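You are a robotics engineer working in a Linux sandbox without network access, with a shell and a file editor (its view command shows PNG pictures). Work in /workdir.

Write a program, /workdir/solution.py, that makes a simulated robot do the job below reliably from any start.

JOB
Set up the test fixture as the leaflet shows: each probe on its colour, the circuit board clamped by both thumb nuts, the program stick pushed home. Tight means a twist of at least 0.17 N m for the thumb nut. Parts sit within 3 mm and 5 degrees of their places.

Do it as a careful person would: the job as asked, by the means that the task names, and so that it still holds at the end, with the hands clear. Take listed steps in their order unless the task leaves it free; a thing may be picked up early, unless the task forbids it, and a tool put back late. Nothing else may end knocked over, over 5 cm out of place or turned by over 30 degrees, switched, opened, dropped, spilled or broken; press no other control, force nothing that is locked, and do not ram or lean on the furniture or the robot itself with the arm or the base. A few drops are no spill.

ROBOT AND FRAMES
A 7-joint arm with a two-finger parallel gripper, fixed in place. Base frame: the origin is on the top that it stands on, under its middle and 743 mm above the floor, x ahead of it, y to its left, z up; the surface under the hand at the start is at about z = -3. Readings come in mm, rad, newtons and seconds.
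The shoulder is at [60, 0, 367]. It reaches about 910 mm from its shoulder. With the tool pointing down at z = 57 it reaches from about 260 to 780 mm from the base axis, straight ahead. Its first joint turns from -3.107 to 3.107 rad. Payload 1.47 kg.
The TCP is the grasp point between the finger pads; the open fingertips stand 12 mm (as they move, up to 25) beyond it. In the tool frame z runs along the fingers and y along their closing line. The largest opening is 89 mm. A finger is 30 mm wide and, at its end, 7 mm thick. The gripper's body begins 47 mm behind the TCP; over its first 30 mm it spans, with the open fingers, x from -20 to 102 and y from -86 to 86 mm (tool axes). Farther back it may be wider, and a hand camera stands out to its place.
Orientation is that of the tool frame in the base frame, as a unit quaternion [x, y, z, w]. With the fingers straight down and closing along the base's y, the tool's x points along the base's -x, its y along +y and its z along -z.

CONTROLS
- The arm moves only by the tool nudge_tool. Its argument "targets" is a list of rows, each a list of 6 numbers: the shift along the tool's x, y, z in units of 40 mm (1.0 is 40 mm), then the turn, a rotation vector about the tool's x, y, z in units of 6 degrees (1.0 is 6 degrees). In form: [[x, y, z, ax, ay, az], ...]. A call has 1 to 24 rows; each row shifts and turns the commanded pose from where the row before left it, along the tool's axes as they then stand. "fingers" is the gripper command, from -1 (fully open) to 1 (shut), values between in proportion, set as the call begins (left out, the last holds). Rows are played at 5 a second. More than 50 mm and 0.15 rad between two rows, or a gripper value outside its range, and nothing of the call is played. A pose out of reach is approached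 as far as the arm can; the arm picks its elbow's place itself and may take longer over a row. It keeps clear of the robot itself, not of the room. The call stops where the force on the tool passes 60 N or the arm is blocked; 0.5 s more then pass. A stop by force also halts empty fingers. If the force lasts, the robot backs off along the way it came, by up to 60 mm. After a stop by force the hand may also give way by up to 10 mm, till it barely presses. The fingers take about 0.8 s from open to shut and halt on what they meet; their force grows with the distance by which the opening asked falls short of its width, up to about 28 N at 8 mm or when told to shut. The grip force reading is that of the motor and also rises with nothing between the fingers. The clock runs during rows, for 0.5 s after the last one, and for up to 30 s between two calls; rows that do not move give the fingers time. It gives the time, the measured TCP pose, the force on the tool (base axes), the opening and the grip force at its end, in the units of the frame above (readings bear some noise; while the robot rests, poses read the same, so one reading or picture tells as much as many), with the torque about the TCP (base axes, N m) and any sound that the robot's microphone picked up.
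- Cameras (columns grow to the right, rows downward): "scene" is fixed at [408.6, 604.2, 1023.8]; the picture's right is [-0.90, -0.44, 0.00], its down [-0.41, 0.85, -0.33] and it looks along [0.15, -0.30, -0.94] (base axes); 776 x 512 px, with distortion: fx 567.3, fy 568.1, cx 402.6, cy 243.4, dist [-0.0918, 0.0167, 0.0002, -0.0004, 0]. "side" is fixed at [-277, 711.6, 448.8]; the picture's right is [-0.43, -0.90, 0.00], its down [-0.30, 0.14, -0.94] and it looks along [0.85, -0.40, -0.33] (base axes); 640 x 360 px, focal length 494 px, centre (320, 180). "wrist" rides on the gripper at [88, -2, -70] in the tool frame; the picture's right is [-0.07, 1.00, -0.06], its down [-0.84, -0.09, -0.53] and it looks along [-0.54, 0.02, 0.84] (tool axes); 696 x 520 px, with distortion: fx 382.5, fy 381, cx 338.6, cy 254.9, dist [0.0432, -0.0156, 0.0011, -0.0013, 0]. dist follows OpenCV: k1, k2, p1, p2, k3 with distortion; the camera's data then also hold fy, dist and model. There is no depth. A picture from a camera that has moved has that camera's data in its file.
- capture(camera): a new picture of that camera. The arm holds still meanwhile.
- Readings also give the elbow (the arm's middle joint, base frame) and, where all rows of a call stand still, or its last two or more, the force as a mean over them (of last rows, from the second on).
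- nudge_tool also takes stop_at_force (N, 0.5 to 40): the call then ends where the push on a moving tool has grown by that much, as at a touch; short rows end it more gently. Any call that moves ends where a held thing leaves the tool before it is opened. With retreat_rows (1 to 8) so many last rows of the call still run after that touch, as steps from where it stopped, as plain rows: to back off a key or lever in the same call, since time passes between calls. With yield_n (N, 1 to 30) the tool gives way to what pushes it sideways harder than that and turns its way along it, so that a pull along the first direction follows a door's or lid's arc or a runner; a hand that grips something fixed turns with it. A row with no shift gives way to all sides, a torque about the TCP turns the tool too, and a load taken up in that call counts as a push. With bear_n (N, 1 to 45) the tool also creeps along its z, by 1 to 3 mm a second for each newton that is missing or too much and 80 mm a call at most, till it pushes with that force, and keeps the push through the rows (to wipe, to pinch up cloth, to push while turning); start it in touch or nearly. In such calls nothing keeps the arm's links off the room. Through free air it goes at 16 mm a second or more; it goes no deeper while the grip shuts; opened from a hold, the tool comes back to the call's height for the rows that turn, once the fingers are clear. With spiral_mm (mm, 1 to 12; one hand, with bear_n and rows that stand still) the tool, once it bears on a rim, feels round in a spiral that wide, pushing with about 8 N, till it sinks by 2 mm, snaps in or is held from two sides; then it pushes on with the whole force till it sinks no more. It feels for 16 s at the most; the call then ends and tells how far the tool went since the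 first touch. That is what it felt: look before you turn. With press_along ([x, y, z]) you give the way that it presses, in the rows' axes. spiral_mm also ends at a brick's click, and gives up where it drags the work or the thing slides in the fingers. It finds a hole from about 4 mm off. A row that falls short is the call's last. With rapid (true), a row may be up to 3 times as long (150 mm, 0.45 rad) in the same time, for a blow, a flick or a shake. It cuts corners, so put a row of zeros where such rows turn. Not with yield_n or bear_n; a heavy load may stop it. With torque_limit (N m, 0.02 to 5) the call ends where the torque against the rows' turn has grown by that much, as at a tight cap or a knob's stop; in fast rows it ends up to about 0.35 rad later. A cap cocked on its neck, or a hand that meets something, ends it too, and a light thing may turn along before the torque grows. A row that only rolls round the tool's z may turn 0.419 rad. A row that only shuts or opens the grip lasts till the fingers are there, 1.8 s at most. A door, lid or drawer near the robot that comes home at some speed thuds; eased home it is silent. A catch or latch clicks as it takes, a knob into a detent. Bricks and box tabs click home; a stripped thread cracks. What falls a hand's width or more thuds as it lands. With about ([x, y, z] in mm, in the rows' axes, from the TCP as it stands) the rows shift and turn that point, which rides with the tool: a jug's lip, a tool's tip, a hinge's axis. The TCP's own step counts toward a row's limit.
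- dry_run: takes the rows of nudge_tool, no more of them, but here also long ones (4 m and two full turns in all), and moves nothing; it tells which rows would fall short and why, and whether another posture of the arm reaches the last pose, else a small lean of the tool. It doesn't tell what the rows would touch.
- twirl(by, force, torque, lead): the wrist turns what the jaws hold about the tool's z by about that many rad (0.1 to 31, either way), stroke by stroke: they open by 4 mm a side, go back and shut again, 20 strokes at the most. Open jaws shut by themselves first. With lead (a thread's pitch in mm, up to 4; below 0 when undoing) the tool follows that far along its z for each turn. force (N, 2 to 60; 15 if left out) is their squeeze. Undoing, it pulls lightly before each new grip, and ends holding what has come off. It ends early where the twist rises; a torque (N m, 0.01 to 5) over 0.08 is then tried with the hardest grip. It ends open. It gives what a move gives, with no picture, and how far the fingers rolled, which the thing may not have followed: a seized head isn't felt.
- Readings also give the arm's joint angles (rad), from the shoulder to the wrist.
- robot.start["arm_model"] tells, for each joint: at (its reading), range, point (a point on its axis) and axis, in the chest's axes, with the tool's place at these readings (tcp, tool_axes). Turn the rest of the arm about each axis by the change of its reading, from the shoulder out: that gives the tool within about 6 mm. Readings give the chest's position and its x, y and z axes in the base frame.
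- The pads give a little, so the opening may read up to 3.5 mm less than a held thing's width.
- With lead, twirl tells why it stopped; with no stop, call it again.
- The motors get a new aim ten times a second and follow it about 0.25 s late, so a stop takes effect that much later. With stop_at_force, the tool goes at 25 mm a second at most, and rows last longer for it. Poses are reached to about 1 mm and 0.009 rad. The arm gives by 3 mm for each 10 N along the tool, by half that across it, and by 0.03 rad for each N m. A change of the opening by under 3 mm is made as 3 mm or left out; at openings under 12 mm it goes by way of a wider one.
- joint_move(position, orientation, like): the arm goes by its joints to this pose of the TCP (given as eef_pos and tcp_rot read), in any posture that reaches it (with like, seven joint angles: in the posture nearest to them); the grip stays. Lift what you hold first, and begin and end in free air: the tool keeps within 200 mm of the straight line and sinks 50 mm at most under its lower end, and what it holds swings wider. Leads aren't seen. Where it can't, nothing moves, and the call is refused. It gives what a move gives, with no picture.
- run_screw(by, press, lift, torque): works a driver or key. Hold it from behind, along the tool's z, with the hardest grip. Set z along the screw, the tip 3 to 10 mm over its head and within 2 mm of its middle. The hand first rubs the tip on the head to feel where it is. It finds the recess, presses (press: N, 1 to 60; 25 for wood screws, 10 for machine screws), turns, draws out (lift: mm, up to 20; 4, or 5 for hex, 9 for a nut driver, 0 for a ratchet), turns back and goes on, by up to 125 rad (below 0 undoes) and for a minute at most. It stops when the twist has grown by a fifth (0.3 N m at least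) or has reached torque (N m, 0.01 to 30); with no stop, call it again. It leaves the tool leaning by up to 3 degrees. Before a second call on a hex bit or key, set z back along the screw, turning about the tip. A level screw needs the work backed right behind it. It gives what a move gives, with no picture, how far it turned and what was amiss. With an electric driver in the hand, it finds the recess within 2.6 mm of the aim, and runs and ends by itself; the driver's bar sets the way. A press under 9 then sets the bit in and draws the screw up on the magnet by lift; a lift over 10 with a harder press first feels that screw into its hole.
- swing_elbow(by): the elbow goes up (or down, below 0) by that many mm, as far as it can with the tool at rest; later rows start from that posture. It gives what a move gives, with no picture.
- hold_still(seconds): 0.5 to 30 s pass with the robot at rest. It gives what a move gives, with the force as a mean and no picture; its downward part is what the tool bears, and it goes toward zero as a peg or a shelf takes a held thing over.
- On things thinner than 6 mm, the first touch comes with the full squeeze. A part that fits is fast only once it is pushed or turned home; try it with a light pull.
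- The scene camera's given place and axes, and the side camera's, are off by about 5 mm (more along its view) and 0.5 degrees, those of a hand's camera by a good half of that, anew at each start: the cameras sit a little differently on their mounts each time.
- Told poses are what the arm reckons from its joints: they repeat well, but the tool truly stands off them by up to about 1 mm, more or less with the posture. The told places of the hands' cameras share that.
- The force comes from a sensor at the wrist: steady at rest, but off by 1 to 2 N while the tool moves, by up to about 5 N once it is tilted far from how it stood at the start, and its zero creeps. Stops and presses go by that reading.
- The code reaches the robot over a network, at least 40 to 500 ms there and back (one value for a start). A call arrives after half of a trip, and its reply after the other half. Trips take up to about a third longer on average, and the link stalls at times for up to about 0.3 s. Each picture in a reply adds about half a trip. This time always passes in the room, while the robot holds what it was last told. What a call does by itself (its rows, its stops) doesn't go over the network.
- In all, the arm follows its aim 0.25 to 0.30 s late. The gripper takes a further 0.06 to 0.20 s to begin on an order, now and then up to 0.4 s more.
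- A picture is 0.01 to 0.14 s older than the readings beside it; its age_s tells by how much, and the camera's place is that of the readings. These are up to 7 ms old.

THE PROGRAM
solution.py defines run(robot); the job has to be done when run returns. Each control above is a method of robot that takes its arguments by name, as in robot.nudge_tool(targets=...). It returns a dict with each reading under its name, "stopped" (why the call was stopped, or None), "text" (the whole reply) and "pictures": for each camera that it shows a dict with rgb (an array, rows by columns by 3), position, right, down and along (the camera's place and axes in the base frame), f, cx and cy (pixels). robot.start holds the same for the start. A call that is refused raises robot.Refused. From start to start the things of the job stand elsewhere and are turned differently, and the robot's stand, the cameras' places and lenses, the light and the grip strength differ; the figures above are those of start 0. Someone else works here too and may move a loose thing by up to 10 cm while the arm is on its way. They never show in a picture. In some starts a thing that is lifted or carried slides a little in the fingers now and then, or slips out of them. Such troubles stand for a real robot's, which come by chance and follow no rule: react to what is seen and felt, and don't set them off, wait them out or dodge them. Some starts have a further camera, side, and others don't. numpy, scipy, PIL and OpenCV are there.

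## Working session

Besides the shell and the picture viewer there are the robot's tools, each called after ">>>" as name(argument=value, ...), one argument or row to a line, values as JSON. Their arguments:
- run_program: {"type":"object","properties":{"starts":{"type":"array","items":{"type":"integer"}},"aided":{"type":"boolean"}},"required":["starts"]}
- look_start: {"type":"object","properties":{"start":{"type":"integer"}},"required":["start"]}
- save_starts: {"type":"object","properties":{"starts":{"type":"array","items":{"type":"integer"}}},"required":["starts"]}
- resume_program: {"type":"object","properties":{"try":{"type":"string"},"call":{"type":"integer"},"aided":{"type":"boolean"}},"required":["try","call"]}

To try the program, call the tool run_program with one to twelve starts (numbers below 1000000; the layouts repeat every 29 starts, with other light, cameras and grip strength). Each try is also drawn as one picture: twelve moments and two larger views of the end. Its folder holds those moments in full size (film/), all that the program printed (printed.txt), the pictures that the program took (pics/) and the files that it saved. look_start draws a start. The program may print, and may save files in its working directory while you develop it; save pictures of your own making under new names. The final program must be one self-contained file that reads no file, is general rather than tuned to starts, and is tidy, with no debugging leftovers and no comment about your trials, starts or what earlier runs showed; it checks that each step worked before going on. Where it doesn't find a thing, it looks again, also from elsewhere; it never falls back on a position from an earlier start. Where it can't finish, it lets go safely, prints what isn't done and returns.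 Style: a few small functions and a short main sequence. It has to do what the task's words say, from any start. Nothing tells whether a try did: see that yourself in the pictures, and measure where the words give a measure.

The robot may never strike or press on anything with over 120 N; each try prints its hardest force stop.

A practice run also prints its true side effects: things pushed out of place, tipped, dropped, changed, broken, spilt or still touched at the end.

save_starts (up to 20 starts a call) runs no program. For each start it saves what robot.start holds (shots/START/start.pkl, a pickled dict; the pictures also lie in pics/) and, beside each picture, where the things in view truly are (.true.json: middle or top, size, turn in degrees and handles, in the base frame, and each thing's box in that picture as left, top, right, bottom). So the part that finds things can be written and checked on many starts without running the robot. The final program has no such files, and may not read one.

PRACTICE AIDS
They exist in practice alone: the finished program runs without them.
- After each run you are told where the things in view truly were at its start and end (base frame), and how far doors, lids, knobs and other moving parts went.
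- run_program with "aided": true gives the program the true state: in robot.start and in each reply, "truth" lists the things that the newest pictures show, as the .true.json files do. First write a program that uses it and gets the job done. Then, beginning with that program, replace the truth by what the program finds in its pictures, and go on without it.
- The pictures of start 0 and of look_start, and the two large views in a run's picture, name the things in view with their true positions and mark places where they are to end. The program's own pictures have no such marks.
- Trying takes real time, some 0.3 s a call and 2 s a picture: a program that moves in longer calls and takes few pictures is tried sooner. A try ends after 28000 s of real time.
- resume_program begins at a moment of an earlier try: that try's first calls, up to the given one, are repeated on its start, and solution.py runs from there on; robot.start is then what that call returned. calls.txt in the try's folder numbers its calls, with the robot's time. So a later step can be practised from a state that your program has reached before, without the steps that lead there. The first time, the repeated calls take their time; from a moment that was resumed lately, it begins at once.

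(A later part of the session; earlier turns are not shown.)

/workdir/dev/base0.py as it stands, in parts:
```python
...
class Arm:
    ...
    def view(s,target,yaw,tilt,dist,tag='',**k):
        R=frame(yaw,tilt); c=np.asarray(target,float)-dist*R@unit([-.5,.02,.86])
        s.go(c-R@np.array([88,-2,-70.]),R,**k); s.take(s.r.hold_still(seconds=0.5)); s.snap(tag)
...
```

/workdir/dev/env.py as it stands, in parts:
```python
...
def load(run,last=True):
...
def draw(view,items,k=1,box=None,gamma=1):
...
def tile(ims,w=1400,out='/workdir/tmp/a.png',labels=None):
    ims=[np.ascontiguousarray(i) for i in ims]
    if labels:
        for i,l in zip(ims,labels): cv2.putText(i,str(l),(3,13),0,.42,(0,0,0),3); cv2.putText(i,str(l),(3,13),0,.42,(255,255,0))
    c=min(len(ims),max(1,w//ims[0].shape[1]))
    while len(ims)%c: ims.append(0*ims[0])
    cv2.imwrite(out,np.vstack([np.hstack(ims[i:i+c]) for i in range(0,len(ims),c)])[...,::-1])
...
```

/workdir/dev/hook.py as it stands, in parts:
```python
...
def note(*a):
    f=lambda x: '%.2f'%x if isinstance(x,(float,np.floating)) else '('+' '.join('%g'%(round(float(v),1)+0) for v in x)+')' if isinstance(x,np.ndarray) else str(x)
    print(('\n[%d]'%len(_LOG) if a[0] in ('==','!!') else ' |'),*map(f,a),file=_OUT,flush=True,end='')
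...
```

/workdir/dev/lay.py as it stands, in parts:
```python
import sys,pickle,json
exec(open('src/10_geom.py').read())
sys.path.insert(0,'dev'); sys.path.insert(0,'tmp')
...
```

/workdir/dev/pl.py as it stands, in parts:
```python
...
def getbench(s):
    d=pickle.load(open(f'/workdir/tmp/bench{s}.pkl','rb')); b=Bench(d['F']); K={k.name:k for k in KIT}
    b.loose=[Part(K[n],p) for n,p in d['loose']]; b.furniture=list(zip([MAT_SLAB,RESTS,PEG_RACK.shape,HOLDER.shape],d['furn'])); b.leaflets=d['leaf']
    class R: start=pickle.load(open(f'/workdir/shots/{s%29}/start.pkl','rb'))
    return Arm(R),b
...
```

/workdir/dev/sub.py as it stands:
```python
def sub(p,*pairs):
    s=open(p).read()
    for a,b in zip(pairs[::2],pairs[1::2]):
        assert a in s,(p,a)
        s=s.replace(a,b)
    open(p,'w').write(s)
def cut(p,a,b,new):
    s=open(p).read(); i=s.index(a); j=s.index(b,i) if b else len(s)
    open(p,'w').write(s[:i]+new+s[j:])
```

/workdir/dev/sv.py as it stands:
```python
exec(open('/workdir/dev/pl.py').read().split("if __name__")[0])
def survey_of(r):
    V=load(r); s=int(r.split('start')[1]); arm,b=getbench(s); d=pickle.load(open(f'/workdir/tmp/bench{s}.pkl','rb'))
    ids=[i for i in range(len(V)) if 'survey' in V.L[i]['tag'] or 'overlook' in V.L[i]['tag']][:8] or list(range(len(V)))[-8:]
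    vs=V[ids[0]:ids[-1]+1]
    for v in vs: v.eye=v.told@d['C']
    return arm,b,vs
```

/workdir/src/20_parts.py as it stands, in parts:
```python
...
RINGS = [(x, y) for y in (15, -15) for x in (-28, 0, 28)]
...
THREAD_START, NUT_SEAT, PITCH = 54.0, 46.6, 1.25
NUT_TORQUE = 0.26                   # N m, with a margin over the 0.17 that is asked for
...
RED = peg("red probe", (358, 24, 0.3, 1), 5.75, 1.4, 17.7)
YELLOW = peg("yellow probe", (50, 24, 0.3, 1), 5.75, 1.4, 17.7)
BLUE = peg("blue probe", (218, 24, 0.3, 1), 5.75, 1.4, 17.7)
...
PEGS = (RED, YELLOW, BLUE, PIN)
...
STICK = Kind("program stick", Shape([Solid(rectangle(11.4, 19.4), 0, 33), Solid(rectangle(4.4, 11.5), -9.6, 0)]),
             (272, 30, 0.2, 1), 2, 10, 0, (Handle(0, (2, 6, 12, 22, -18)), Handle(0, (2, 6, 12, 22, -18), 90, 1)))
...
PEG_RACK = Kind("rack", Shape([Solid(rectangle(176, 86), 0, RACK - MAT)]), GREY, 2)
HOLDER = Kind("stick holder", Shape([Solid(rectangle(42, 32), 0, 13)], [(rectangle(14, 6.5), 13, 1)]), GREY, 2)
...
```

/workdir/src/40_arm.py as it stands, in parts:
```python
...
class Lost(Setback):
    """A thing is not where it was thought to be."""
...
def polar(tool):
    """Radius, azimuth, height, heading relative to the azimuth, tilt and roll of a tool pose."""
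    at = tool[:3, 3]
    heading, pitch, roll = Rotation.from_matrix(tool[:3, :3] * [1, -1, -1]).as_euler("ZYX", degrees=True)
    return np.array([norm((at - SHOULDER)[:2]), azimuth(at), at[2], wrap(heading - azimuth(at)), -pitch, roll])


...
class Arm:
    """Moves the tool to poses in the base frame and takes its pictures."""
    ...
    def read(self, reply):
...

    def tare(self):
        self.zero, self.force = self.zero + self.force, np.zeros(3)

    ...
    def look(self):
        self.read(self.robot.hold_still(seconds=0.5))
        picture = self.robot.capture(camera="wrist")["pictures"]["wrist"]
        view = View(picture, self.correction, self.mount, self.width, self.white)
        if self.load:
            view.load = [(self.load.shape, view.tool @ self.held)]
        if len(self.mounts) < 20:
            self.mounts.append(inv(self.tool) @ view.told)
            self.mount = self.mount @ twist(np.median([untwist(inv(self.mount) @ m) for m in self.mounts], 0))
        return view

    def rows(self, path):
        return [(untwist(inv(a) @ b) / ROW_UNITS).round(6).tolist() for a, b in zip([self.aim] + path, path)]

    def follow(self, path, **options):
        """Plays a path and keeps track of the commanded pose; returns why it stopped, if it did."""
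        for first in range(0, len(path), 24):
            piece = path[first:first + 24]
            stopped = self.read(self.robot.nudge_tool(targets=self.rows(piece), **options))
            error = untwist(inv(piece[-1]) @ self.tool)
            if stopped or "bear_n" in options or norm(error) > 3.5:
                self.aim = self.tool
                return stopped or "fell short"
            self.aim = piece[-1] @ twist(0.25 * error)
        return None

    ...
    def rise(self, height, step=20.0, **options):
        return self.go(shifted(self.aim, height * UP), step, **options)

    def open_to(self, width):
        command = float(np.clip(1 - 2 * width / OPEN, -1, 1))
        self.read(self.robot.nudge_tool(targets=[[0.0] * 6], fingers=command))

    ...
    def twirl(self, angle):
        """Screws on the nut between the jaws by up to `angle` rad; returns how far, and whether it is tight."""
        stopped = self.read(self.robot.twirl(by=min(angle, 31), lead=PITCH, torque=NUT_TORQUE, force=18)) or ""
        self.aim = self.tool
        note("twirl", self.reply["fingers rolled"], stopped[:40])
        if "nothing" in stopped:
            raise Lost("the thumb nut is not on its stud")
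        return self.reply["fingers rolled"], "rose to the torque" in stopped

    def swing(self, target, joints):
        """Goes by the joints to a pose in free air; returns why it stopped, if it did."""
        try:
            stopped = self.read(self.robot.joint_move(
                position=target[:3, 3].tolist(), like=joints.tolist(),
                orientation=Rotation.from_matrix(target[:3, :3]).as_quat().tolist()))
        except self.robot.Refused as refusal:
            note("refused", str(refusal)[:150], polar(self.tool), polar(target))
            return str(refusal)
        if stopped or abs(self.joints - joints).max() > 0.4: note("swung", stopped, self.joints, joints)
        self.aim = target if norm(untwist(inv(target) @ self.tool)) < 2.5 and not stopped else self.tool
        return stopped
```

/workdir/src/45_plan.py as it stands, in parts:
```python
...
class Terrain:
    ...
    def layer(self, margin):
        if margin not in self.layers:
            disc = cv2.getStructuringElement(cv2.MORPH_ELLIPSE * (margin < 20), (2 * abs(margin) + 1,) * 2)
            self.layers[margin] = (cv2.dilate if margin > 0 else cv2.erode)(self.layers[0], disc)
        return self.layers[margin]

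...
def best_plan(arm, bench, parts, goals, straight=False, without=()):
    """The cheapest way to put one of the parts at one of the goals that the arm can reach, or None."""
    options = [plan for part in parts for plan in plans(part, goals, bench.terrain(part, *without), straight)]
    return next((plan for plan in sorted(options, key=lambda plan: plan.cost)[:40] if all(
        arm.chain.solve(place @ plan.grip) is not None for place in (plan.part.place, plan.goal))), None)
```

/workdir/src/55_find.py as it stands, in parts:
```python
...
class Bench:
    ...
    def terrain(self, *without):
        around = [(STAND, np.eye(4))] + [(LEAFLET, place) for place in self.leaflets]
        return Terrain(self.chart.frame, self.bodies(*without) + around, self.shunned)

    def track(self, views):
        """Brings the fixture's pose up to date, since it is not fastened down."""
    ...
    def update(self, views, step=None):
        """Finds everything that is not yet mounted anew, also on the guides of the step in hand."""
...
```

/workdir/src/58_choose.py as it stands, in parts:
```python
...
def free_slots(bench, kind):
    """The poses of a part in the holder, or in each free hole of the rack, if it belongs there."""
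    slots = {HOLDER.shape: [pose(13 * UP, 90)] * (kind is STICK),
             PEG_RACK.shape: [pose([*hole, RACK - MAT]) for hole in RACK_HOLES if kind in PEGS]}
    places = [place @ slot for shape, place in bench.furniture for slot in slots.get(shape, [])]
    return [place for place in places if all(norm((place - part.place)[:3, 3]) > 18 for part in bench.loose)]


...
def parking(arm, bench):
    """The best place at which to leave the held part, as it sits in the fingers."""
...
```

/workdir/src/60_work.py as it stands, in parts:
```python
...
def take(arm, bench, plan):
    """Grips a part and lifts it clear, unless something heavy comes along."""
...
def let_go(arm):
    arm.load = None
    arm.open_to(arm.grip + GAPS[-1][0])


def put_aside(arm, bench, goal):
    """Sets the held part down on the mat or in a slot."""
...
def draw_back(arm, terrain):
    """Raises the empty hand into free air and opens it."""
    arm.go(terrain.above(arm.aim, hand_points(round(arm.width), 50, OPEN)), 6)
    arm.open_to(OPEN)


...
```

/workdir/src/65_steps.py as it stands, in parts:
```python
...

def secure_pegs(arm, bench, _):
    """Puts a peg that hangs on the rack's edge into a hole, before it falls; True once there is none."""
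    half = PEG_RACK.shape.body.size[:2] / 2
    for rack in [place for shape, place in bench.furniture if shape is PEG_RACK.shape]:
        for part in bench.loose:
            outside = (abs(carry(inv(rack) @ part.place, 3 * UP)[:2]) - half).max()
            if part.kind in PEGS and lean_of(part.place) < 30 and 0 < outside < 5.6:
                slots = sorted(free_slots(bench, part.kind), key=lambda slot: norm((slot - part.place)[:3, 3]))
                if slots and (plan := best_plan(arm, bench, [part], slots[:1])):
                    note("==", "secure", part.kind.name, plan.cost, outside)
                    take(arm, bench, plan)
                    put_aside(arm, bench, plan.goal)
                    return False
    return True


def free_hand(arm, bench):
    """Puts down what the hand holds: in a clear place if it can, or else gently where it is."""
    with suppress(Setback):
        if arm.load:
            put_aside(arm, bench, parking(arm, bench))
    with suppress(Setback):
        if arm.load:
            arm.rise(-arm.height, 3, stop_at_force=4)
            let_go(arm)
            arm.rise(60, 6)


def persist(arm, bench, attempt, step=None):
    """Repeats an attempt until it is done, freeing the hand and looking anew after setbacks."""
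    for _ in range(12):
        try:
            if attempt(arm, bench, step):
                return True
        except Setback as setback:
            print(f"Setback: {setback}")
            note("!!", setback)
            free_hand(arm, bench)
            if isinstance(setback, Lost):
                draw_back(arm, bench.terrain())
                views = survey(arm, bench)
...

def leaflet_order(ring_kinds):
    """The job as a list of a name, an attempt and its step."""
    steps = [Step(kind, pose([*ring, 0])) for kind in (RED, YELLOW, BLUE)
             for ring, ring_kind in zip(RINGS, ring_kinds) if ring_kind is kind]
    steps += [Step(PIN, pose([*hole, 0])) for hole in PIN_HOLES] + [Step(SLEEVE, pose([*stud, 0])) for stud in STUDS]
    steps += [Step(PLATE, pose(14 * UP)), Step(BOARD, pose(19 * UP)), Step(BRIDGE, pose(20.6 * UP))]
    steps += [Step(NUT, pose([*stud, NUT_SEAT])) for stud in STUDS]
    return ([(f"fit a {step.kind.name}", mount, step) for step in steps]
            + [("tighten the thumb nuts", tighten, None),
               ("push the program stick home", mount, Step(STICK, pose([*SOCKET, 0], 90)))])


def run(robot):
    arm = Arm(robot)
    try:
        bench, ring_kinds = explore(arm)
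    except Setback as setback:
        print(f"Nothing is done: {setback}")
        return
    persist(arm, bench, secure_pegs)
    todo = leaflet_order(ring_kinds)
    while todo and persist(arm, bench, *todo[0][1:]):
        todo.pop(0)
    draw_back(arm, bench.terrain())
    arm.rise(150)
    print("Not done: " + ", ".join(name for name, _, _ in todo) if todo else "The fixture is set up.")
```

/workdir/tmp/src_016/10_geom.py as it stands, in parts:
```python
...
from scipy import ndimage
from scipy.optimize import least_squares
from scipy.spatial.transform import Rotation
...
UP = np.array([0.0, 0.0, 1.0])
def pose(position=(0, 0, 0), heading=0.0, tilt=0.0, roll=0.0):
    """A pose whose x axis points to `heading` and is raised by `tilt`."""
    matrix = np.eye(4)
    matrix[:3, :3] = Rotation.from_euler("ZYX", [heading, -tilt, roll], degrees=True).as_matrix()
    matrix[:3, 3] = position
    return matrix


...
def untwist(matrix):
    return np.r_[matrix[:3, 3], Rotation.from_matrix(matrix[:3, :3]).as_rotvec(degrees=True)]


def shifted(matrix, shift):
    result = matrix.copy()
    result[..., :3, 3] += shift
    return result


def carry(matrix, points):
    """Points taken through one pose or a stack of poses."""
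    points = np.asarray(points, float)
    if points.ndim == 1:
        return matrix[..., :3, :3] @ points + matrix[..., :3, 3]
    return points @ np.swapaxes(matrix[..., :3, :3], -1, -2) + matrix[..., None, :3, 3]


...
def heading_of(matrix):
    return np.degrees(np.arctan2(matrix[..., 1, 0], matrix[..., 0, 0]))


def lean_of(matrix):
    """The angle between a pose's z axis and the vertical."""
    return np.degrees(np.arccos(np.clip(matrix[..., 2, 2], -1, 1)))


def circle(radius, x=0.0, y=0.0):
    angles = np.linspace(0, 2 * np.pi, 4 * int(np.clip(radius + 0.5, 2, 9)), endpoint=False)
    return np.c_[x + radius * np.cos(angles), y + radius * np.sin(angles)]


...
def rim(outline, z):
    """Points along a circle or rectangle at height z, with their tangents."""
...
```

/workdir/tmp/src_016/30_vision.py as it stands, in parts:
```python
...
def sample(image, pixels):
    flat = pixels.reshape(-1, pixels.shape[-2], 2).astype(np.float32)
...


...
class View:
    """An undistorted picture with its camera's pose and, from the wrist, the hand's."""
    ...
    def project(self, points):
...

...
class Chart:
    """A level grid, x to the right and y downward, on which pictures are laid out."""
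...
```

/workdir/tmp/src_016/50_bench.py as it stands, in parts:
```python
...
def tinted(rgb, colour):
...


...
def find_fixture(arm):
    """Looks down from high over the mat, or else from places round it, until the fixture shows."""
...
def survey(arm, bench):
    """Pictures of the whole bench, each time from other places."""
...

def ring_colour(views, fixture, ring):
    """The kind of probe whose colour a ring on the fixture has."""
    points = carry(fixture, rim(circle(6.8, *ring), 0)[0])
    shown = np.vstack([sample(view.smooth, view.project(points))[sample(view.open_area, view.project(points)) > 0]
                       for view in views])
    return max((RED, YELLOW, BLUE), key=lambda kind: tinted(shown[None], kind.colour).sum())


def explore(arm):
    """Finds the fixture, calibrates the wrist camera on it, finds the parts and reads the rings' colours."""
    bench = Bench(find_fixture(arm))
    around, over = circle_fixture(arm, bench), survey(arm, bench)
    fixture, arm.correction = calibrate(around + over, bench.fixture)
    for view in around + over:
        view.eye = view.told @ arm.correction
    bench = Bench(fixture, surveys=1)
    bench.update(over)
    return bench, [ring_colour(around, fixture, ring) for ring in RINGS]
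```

View /workdir/tmp/a.png

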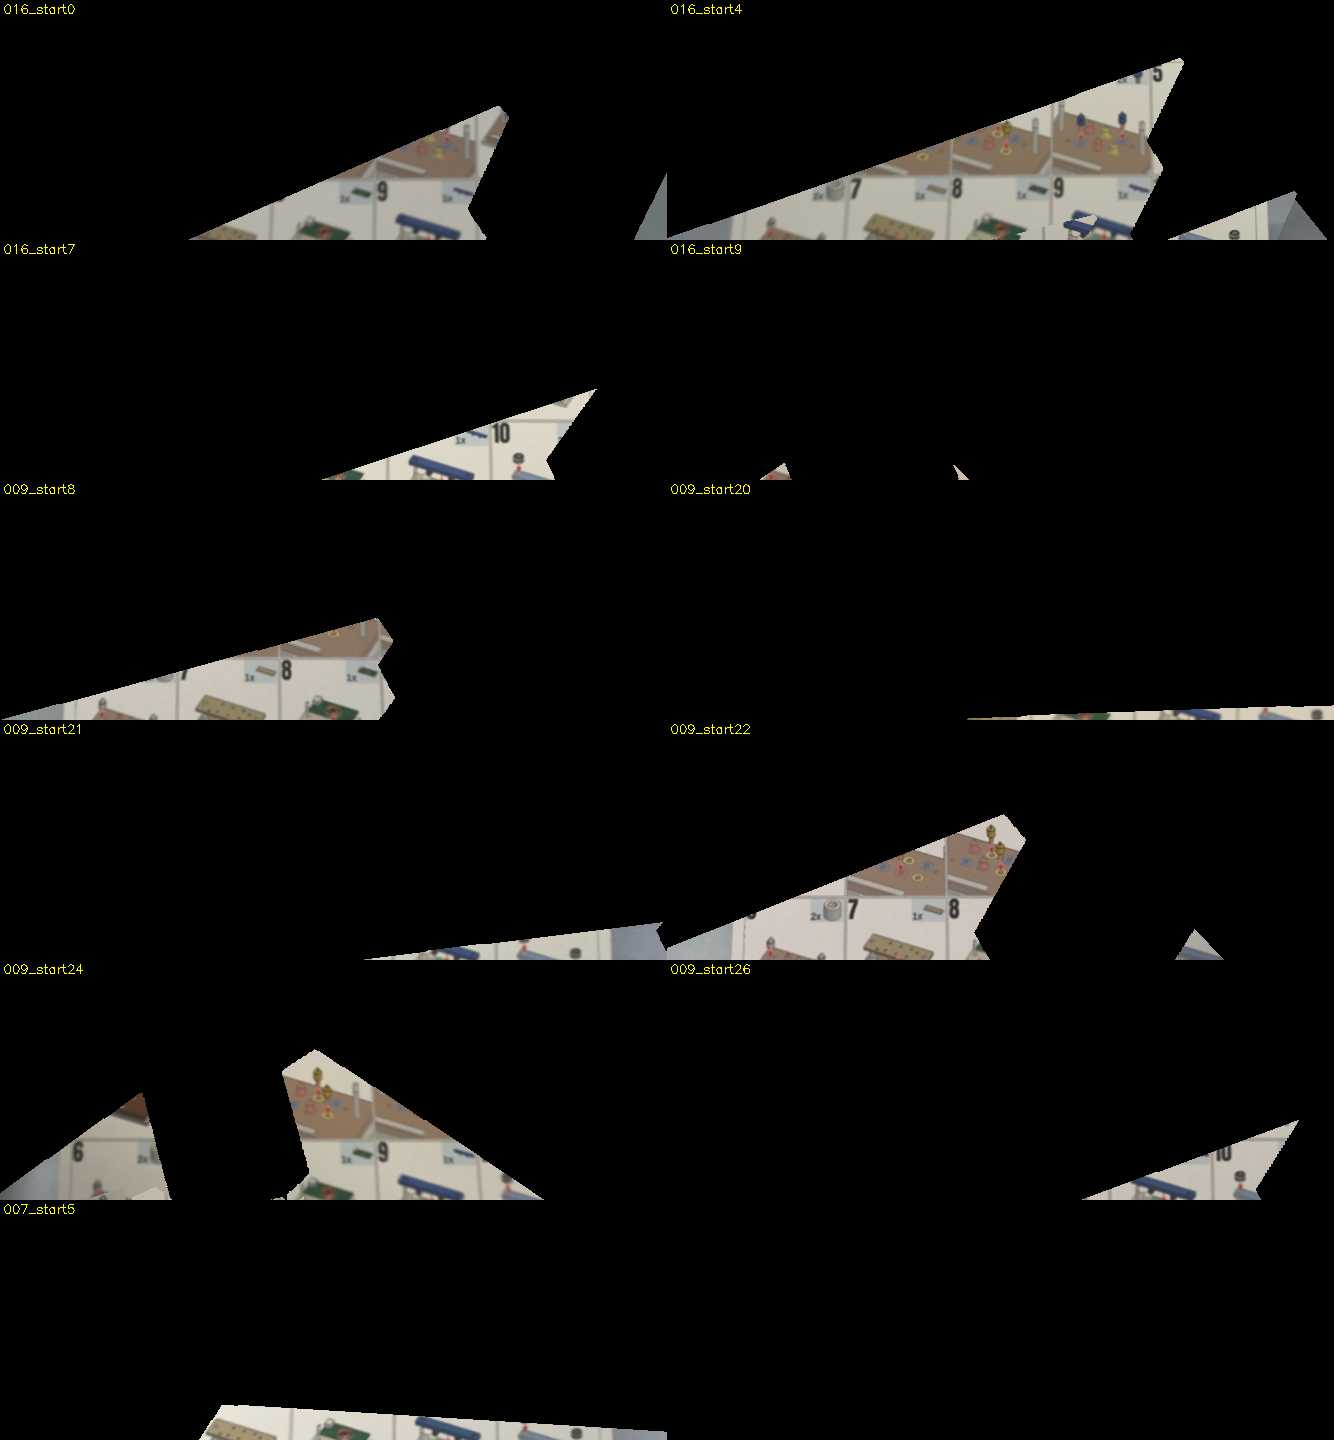

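```bash
cd /workdir && cat > tmp/t.py <<'E'
exec(open('/workdir/dev/sv.py').read())
ims=[];lab=[]
for s in [0,29,4,33,5,34,7,36,8,37,9,38,20,21,22,24,26]:
    d=pickle.load(open(f'/workdir/tmp/bench{s%29}.pkl','rb')); st=pickle.load(open(f'/workdir/shots/{s}/start.pkl','rb'))
    fr=d['leaf'][0]@pose(roll=68)
    ch=Chart(fr,(-250,190),(250,300),1.1); c=[]
    for k,p in st['pictures'].items():
        v=View(p); im,m=ch.layer(v,v.rgb,0); D=v.eye[:3,3]-carry(fr,[0,240,0]); c.append((m.mean()**3*(D@fr[:3,2])/norm(D)**3*p['f']**2,k,im*m[...,None]))
    _,k,im=max(c,key=lambda x:x[0]); h=cv2.cvtColor(im.astype(np.uint8),cv2.COLOR_RGB2HSV).astype(float); h[...,1]=np.minimum(h[...,1]*1.6,255)
    ims.append(cv2.cvtColor(h.astype(np.uint8),cv2.COLOR_HSV2RGB)[::-1]); lab.append(s)
tile(ims,1400,labels=lab)
E
python tmp/t.py
```

```text
(no output)
```

View /workdir/tmp/a.png

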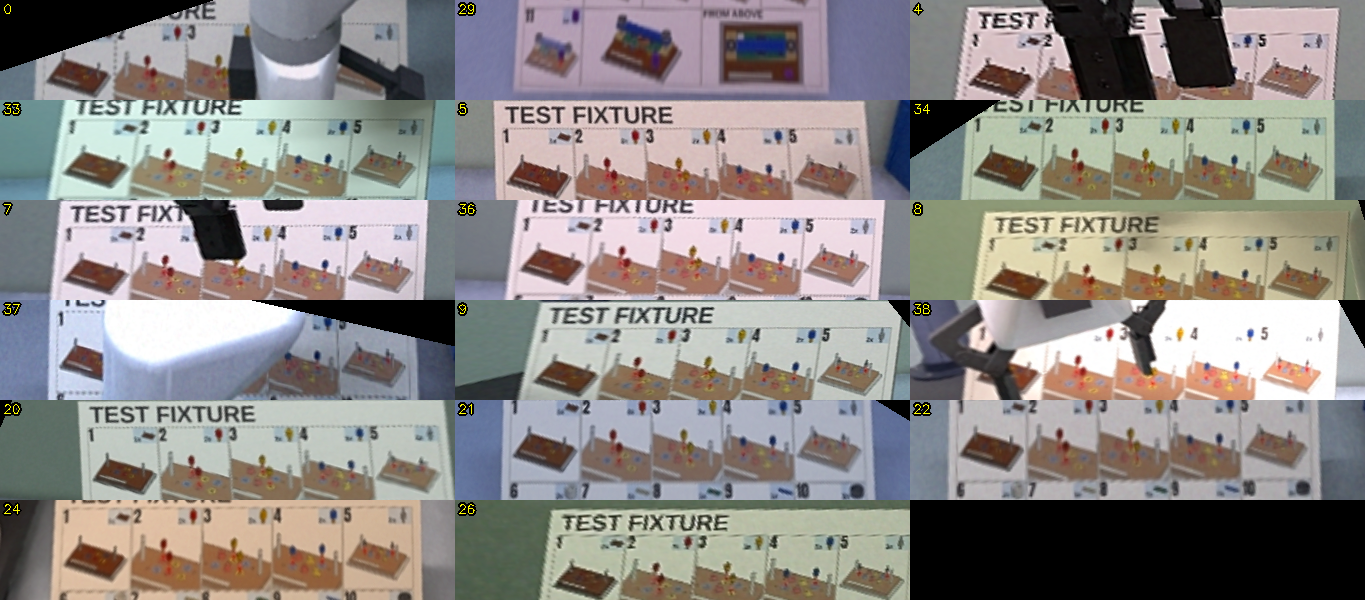

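```bash
cd /workdir && cat > tmp/t.py <<'E'
exec(open('/workdir/dev/sv.py').read())
V=load('016_start4')
tile([draw(V[i],[],1,None,.7) for i in (18,19,20,21)],1400,labels=[18,19,20,21])
arm,b=getbench(4); rack=b.furniture[2][1]
for p in b.loose:
    if p.kind in PEGS: print(p.kind.name,(inv(rack)@p.place)[:3,3])
for i in (19,20,21): print(i,untwist(inv(rack)@V[i].tool)[:3],heading_of(inv(rack)@V[i].tool),[(t['name'],t['centre'],t['yaw'],t['tilt']) for t in V.L[i]['pic']['truth'] if 'blue' in t['name'] or 'rack' in t['name']or 'pall' in t['name']])
E
python tmp/t.py
```

```text
red probe [22.8  24.79 14.  ]
red probe [68.87 24.77 14.  ]
yellow probe [-23.15  24.83  14.  ]
yellow probe [-60.38 -48.08  14.  ]
blue probe [ 22.82 -25.16  14.  ]
blue probe [ 68.09 -47.82  14.  ]
locating pin [-23.13 -25.1   14.  ]
locating pin [-69.13  24.84  14.  ]
19 [-59.95 -47.85  70.18] -158.77225824736837 [('blue probe', [718.0, 240.0, 22.0], 174.0, 0), ('blue probe', [675.0, 266.0, 21.0], 113.0, 5)]
20 [-68.05 -25.08  68.72] -159.80505250451557 [('blue probe', [718.0, 240.0, 22.0], 174.0, 0), ('blue probe', [675.0, 266.0, 21.0], 113.0, 5)]
21 [123.16 -27.03  94.56] -148.97411735925854 [('blue probe', [718.0, 240.0, 22.0], 174.0, 0), ('blue probe', [793.0, 183.0, -742.0], -155.0, 90)]
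```

View /workdir/tmp/a.png

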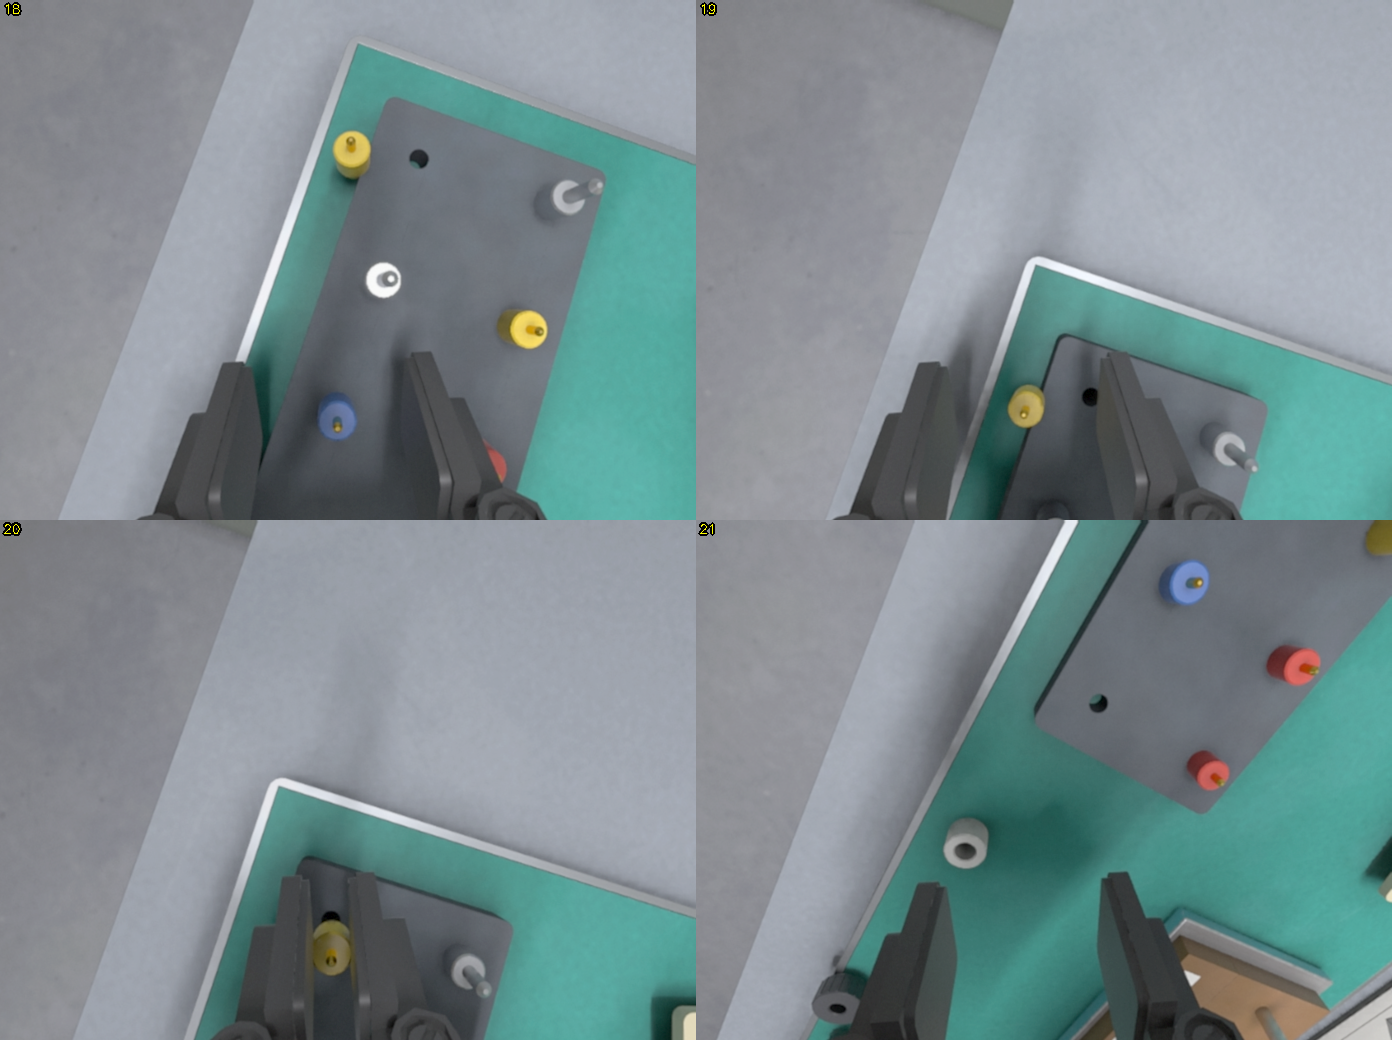

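```bash
cd /workdir && python - <<'E'
import sys; sys.path.insert(0,'dev')
from sub import *
sub('src/10_geom.py',"from scipy.optimize import least_squares","from scipy.optimize import least_squares, linear_sum_assignment")
sub('src/40_arm.py',
'''    def tare(self):''','''    def call(self, control, **arguments):
        """Runs one of the robot's controls and takes in its readings; returns why it stopped, if it did."""
        try:
            return self.read(getattr(self.robot, control)(**arguments))
        except self.robot.Refused as refusal:
            note("refused", control, str(refusal)[:150], polar(self.tool))
            return f"refused: {refusal}"

    def tare(self):''',
'self.read(self.robot.hold_still(seconds=0.5))','self.call("hold_still", seconds=0.5)',
'self.read(self.robot.nudge_tool(targets=self.rows(piece), **options))','self.call("nudge_tool", targets=self.rows(piece), **options)',
'self.read(self.robot.nudge_tool(targets=[[0.0] * 6], fingers=command))','self.call("nudge_tool", targets=[[0.0] * 6], fingers=command)',
'self.read(self.robot.twirl(by=min(angle, 31), lead=PITCH, torque=NUT_TORQUE, force=18)) or ""','self.call("twirl", by=min(angle, 31), lead=PITCH, torque=NUT_TORQUE, force=18) or ""',
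'''        note("twirl", self.reply["fingers rolled"], stopped[:40])
        if "nothing" in stopped:
            raise Lost("the thumb nut is not on its stud")''','''        note("twirl", self.reply.get("fingers rolled"), stopped[:40])
        if "nothing" in stopped or "refused" in stopped:
            raise Lost("the thumb nut could not be turned")''')
cut('src/40_arm.py','''        try:
            stopped = self.read(self.robot.joint_move(''','''        if stopped or abs(self.joints''','''        stopped = self.call("joint_move", position=target[:3, 3].tolist(), like=joints.tolist(),
                            orientation=Rotation.from_matrix(target[:3, :3]).as_quat().tolist())
''')
cut('src/50_bench.py','def ring_colour','def explore','''def ring_colours(views, fixture):
    """For each ring on the fixture, the kind of probe that has its colour."""
    kinds, shares = [RED, YELLOW, BLUE] * 2, []
    for ring in RINGS:
        pixels = [view.project(carry(fixture, rim(circle(6.8, *ring), 0)[0])) for view in views]
        shown = np.vstack([sample(view.smooth, at)[sample(view.open_area, at) > 0] for view, at in zip(views, pixels)])
        shares.append([tinted(shown[None], kind.colour).mean() for kind in kinds])
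    return [kinds[index] for index in linear_sum_assignment(shares, maximize=True)[1]]


''')
sub('src/50_bench.py',"[ring_colour(around, fixture, ring) for ring in RINGS]","ring_colours(around, fixture)")
sub('src/58_choose.py','''    """The poses of a part in the holder, or in each free hole of the rack, if it belongs there."""
    slots = {HOLDER.shape: [pose(13 * UP, 90)] * (kind is STICK),''','''    """The poses of a part in each free hole of the rack and the holder, if it fits there."""
    slots = {HOLDER.shape: [pose(13 * UP, 90)] * (kind is STICK or kind in PEGS),''')
cut('src/65_steps.py','def secure_pegs','def leaflet_order','''def secure_pegs(arm, bench, _):
    """Puts a peg that hangs on the rack's edge into a hole, before it falls; True once there is none."""
    half = PEG_RACK.shape.body.size[:2] / 2
    hanging = [part for shape, rack in bench.furniture for part in bench.loose
               if shape is PEG_RACK.shape and part.kind in PEGS and lean_of(part.place) < 30
               and 0 < (abs(carry(inv(rack) @ part.place, 3 * UP)[:2]) - half).max() < 5.6]
    for part in hanging:
        slots = free_slots(bench, part.kind)[::-1]      # the holder first, so that the rack is not jogged
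        if len(hanging) == 1:
            slots.sort(key=lambda slot: norm((slot - part.place)[:3, 3]))
        for slot in slots:
            if plan := best_plan(arm, bench, [part], [slot]):
                note("==", "secure", part.kind.name, plan.cost)
                take(arm, bench, plan)
                put_aside(arm, bench, plan.goal)
                return False
    return True


def free_hand(arm, bench):
    """Puts down what the hand holds: in a clear place (True) or, failing that, gently where it is (False)."""
    with suppress(Setback):
        if arm.load:
            put_aside(arm, bench, parking(arm, bench))
        return True
    with suppress(Setback):
        if arm.load:
            arm.rise(-arm.height, 3, stop_at_force=4)
            let_go(arm)
    return False


def look_anew(arm, bench, step):
    """Surveys the bench again, for the fixture and for every part that is not yet mounted."""
    draw_back(arm, bench.terrain())
    arm.rise(60)
    views = survey(arm, bench)
    try:
        bench.track(views)
    except Lost:
        found = find_fixture(arm)
        bench.fixture = shifted(found, (bench.fixture - found)[2, 3] * UP)
        bench.track(views)
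    bench.update(views, step)


def persist(arm, bench, attempt, step=None):
    """Repeats an attempt until it is done, freeing the hand and looking anew after setbacks."""
    unsure = 0
    for _ in range(14):
        try:
            if unsure >= 3:
                look_anew(arm, bench, step)
                unsure = 0
            if attempt(arm, bench, step):
                return True
        except Setback as setback:
            print(f"Setback: {setback}")
            note("!!", setback)
            unsure += 1 if free_hand(arm, bench) and not isinstance(setback, Lost) else 3
    return False


''')
cut('src/65_steps.py','def run(robot)',None,'''def run(robot):
    arm = Arm(robot)
    for _ in range(3):
        with suppress(Setback):
            bench, ring_kinds = explore(arm)
            break
    else:
        print("Nothing is done: the fixture was not found.")
        return
    persist(arm, bench, secure_pegs)
    todo = leaflet_order(ring_kinds)
    while todo and persist(arm, bench, *todo[0][1:]):
        todo.pop(0)
    draw_back(arm, bench.terrain())
    arm.rise(150)
    print("Not done: " + ", ".join(name for name, _, _ in todo) if todo else "The fixture is set up.")
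''')
E
sh dev/mk.sh; rm -rf tmp/src_017; cp -r src tmp/src_017
```

```text
unused []
unused methods []
```

>>> run_program(
  starts=[33,8,26,22],
  aided=true,
)

```text
start 33: the program ran to its end; ended at 1631 s after 891 calls; force stops 0; side effects: none; picture: runs/017_start33/film.png
truly, at the start (base frame, mm): red probe middle [713.0, 190.0, 22.0], turned -52.0 degrees; yellow probe middle [803.0, 254.0, 21.0], turned 126.0 degrees; blue probe middle [718.0, 240.0, 22.0], turned 174.0 degrees; blue probe middle [675.0, 266.0, 21.0], turned 113.0 degrees; red probe middle [667.0, 195.0, 22.0], turned -75.0 degrees; yellow probe middle [759.0, 186.0, 22.0], turned -54.0 degrees; locating pin middle [804.0, 181.0, 26.0], turned 142.0 degrees; locating pin middle [763.0, 236.0, 26.0], turned -165.0 degrees; spacer sleeve middle [591.0, 267.0, 11.0], turned 11.0 degrees; spacer sleeve middle [368.0, 72.0, 11.0], turned -90.0 degrees; carrier plate middle [727.0, 52.0, 19.0], turned -170.0 degrees; circuit board middle [263.0, 83.0, 23.0], turned 51.0 degrees; clamp bridge middle [302.0, 205.0, 17.0], turned 157.0 degrees; thumb nut middle [472.0, 294.0, 12.0], turned 95.0 degrees; thumb nut middle [425.0, 281.0, 12.0], turned -15.0 degrees; program stick middle [295.0, 311.0, 10.0], turned -24.0 degrees
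truly, at the end (base frame, mm): red probe middle [482.0, 104.0, 32.0], turned -59.0 degrees; yellow probe middle [478.0, 75.0, 32.0], turned 122.0 degrees; blue probe middle [509.0, 101.0, 32.0], turned 144.0 degrees; blue probe middle [451.0, 77.0, 32.0], turned 107.0 degrees; red probe middle [506.0, 72.0, 32.0], turned -96.0 degrees; yellow probe middle [454.0, 107.0, 32.0], turned -54.0 degrees; locating pin middle [434.0, 85.0, 36.0], turned -78.0 degrees; locating pin middle [530.0, 104.0, 36.0], turned 59.0 degrees; spacer sleeve middle [548.0, 82.0, 35.0], turned -47.0 degrees; spacer sleeve middle [413.0, 96.0, 35.0], turned -68.0 degrees; carrier plate middle [481.0, 90.0, 45.0], turned 174.0 degrees; circuit board middle [481.0, 89.0, 53.0], turned 174.0 degrees; clamp bridge middle [481.0, 89.0, 62.0], turned 174.0 degrees; thumb nut middle [548.0, 83.0, 82.0], turned -169.0 degrees; thumb nut middle [413.0, 96.0, 82.0], turned -6.0 degrees; program stick middle [423.0, 148.0, 41.0], turned -6.0 degrees
The fixture is set up.
real 2325 cpu 87

start 8: the program ran to its end; ended at 1904 s after 1112 calls; force stops 0; side effects: none; picture: runs/017_start8/film.png
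truly, at the start (base frame, mm): red probe middle [660.0, 143.0, 21.0], turned 82.0 degrees; yellow probe middle [754.0, 188.0, 21.0], turned 82.0 degrees; blue probe middle [800.0, 186.0, 21.0], turned 158.0 degrees; blue probe middle [706.0, 140.0, 21.0], turned -57.0 degrees; red probe middle [798.0, 136.0, 21.0], turned 81.0 degrees; yellow probe middle [711.0, 218.0, 19.0], turned -34.0 degrees; locating pin middle [662.0, 193.0, 25.0], turned 177.0 degrees; locating pin middle [757.0, 111.0, 23.0], turned -115.0 degrees; spacer sleeve middle [352.0, 36.0, 11.0], turned -81.0 degrees; spacer sleeve middle [521.0, 209.0, 11.0], turned 14.0 degrees; carrier plate middle [724.0, 2.0, 18.0], turned -15.0 degrees; circuit board middle [252.0, 1.0, 22.0], turned -40.0 degrees; clamp bridge middle [261.0, 118.0, 17.0], turned 121.0 degrees; thumb nut middle [443.0, 208.0, 11.0], turned -76.0 degrees; thumb nut middle [357.0, 225.0, 11.0], turned -105.0 degrees; program stick middle [270.0, 230.0, 10.0], turned 60.0 degrees
truly, at the end (base frame, mm): red probe middle [508.0, 14.0, 31.0], turned 63.0 degrees; yellow probe middle [455.0, 49.0, 31.0], turned 62.0 degrees; blue probe middle [511.0, 44.0, 31.0], turned 134.0 degrees; blue probe middle [452.0, 19.0, 31.0], turned -78.0 degrees; red probe middle [483.0, 46.0, 31.0], turned 78.0 degrees; yellow probe middle [480.0, 16.0, 31.0], turned -62.0 degrees; locating pin middle [531.0, 46.0, 35.0], turned -137.0 degrees; locating pin middle [435.0, 27.0, 35.0], turned 78.0 degrees; spacer sleeve middle [414.0, 37.0, 34.0], turned -125.0 degrees; spacer sleeve middle [549.0, 25.0, 34.0], turned -40.0 degrees; carrier plate middle [482.0, 31.0, 44.0], turned 174.0 degrees; circuit board middle [481.0, 32.0, 53.0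], turned 174.0 degrees; clamp bridge middle [482.0, 31.0, 61.0], turned 175.0 degrees; thumb nut middle [413.0, 38.0, 81.0], turned -68.0 degrees; thumb nut middle [549.0, 25.0, 81.0], turned -22.0 degrees; program stick middle [477.0, 176.0, 10.0], turned -59.0 degrees
Setback: the clamp bridge did not come up freely
Setback: the clamp bridge did not come up freely
Setback: the clamp bridge did not come up freely
Setback: the clamp bridge did not come up freely
Setback: the clamp bridge did not come up freely
Setback: the program stick slipped out of the fingers
Setback: there is no clear way for the arm
Setback: there is no clear way for the arm
Setback: there is no clear way for the arm
Setback: there is no clear way for the arm
Setback: there is no clear way for the arm
Setback: there is no clear way for the arm
Setback: there is no clear way for the arm
Setback: there is no clear way for the arm
Setback: there is no clear way for the arm
Setback: there is no clear way for the arm
Setback: there is no clear way for the arm
Setback: there is no clear way for the arm
Setback: there is no clear way for the arm
Not done: push the program stick home
real 2593 cpu 195

start 26: the program ran to its end; ended at 1333 s after 823 calls; force stops 0; side effects: none; picture: runs/017_start26/film.png
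truly, at the start (base frame, mm): red probe middle [720.0, 216.0, 24.0], turned 89.0 degrees; yellow probe middle [766.0, 266.0, 24.0], turned -93.0 degrees; blue probe middle [674.0, 266.0, 24.0], turned 176.0 degrees; blue probe middle [749.0, 194.0, 24.0], turned 31.0 degrees; red probe middle [720.0, 266.0, 24.0], turned -60.0 degrees; yellow probe middle [674.0, 216.0, 24.0], turned -108.0 degrees; locating pin middle [812.0, 216.0, 28.0], turned 42.0 degrees; locating pin middle [812.0, 266.0, 28.0], turned 152.0 degrees; spacer sleeve middle [484.0, -13.0, 3.0], turned 176.0 degrees; spacer sleeve middle [359.0, 61.0, 14.0], turned 122.0 degrees; carrier plate middle [746.0, 84.0, 21.0], turned -21.0 degrees; circuit board middle [273.0, 70.0, 25.0], turned -180.0 degrees; clamp bridge middle [268.0, 151.0, 20.0], turned 166.0 degrees; thumb nut middle [400.0, 298.0, 14.0], turned -58.0 degrees; thumb nut middle [336.0, 234.0, 14.0], turned 48.0 degrees; program stick middle [312.0, 297.0, 13.0], turned 126.0 degrees
truly, at the end (base frame, mm): red probe middle [537.0, 80.0, 34.0], turned 82.0 degrees; yellow probe middle [480.0, 109.0, 34.0], turned 125.0 degrees; blue probe middle [481.0, 79.0, 34.0], turned 168.0 degrees; blue probe middle [536.0, 110.0, 34.0], turned 24.0 degrees; red probe middle [509.0, 110.0, 34.0], turned -68.0 degrees; yellow probe middle [509.0, 79.0, 34.0], turned -117.0 degrees; locating pin middle [463.0, 84.0, 38.0], turned 180.0 degrees; locating pin middle [556.0, 115.0, 38.0], turned 148.0 degrees; spacer sleeve middle [519.0, 234.0, 14.0], turned 33.0 degrees; spacer sleeve middle [576.0, 95.0, 38.0], turned 111.0 degrees; carrier plate middle [746.0, 84.0, 21.0], turned -21.0 degrees; circuit board middle [273.0, 70.0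, 25.0], turned -180.0 degrees; clamp bridge middle [268.0, 151.0, 20.0], turned 166.0 degrees; thumb nut middle [400.0, 298.0, 14.0], turned -58.0 degrees; thumb nut middle [336.0, 234.0, 14.0], turned 48.0 degrees; program stick middle [312.0, 297.0, 13.0], turned 126.0 degrees
Setback: there is no clear way for the arm
Setback: there is no clear way for the arm
Setback: there is no clear way for the arm
Setback: the spacer sleeve is not where it was seen
Setback: there is no clear way for the arm
Setback: there is no clear way for the arm
Setback: there is no clear way for the arm
Setback: there is no clear way for the arm
Setback: there is no clear way for the arm
Setback: there is no clear way for the arm
Setback: there is no clear way for the arm
Setback: there is no clear way for the arm
Not done: fit a spacer sleeve, fit a carrier plate, fit a circuit board, fit a clamp bridge, fit a thumb nut, fit a thumb nut, tighten the thumb nuts, push the program stick home
real 1757 cpu 545

start 22: the program ran to its end; ended at 1180 s after 773 calls; force stops 0; side effects: none; picture: runs/017_start22/film.png
truly, at the start (base frame, mm): red probe middle [688.0, 324.0, 29.0], turned 163.0 degrees; yellow probe middle [734.0, 325.0, 29.0], turned -74.0 degrees; blue probe middle [782.0, 254.0, 29.0], turned 35.0 degrees; blue probe middle [734.0, 275.0, 29.0], turned -40.0 degrees; red probe middle [642.0, 273.0, 29.0], turned -145.0 degrees; yellow probe middle [642.0, 323.0, 29.0], turned -74.0 degrees; locating pin middle [693.0, 250.0, 31.0], turned 54.0 degrees; locating pin middle [780.0, 325.0, 33.0], turned -172.0 degrees; spacer sleeve middle [434.0, 40.0, 8.0], turned -16.0 degrees; spacer sleeve middle [305.0, 193.0, 19.0], turned 111.0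 degrees; carrier plate middle [714.0, 136.0, 26.0], turned -158.0 degrees; circuit board middle [261.0, 114.0, 30.0], turned 168.0 degrees; clamp bridge middle [354.0, 264.0, 25.0], turned -93.0 degrees; thumb nut middle [423.0, 332.0, 19.0], turned 167.0 degrees; thumb nut middle [276.0, 334.0, 19.0], turned 22.0 degrees; program stick middle [241.0, 302.0, 36.0], turned -174.0 degrees
truly, at the end (base frame, mm): red probe middle [477.0, 159.0, 39.0], turned 162.0 degrees; yellow probe middle [449.0, 158.0, 39.0], turned 139.0 degrees; blue probe middle [505.0, 161.0, 39.0], turned 38.0 degrees; blue probe middle [451.0, 128.0, 39.0], turned -58.0 degrees; red probe middle [506.0, 130.0, 39.0], turned -143.0 degrees; yellow probe middle [479.0, 129.0, 39.0], turned -82.0 degrees; locating pin middle [525.0, 165.0, 43.0], turned 109.0 degrees; locating pin middle [433.0, 133.0, 43.0], turned -31.0 degrees; spacer sleeve middle [404.0, 247.0, 20.0], turned -91.0 degrees; spacer sleeve middle [546.0, 147.0, 43.0], turned 52.0 degrees; carrier plate middle [714.0, 136.0, 26.0], turned -158.0 degrees; circuit board middle [261.0, 114.0, 30.0], turned 168.0 degrees; clamp bridge middle [354.0, 264.0, 25.0], turned -93.0 degrees; thumb nut middle [423.0, 332.0, 19.0], turned 167.0 degrees; thumb nut middle [276.0, 334.0, 19.0], turned 22.0 degrees; program stick middle [241.0, 302.0, 36.0], turned -174.0 degrees
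Setback: there is no clear way for the arm
Setback: the spacer sleeve has been moved
Setback: the spacer sleeve did not come up freely
Setback: the spacer sleeve lies otherwise than planned for
Setback: the hand met something on its way down
Setback: the spacer sleeve lies otherwise than planned for
Setback: the spacer sleeve is not where it was seen
Setback: there is no clear way for the arm
Setback: there is no clear way for the arm
Setback: there is no clear way for the arm
Setback: there is no clear way for the arm
Setback: there is no clear way for the arm
Setback: there is no clear way for the arm
Not done: fit a spacer sleeve, fit a carrier plate, fit a circuit board, fit a clamp bridge, fit a thumb nut, fit a thumb nut, tighten the thumb nuts, push the program stick home
real 1478 cpu 414
```

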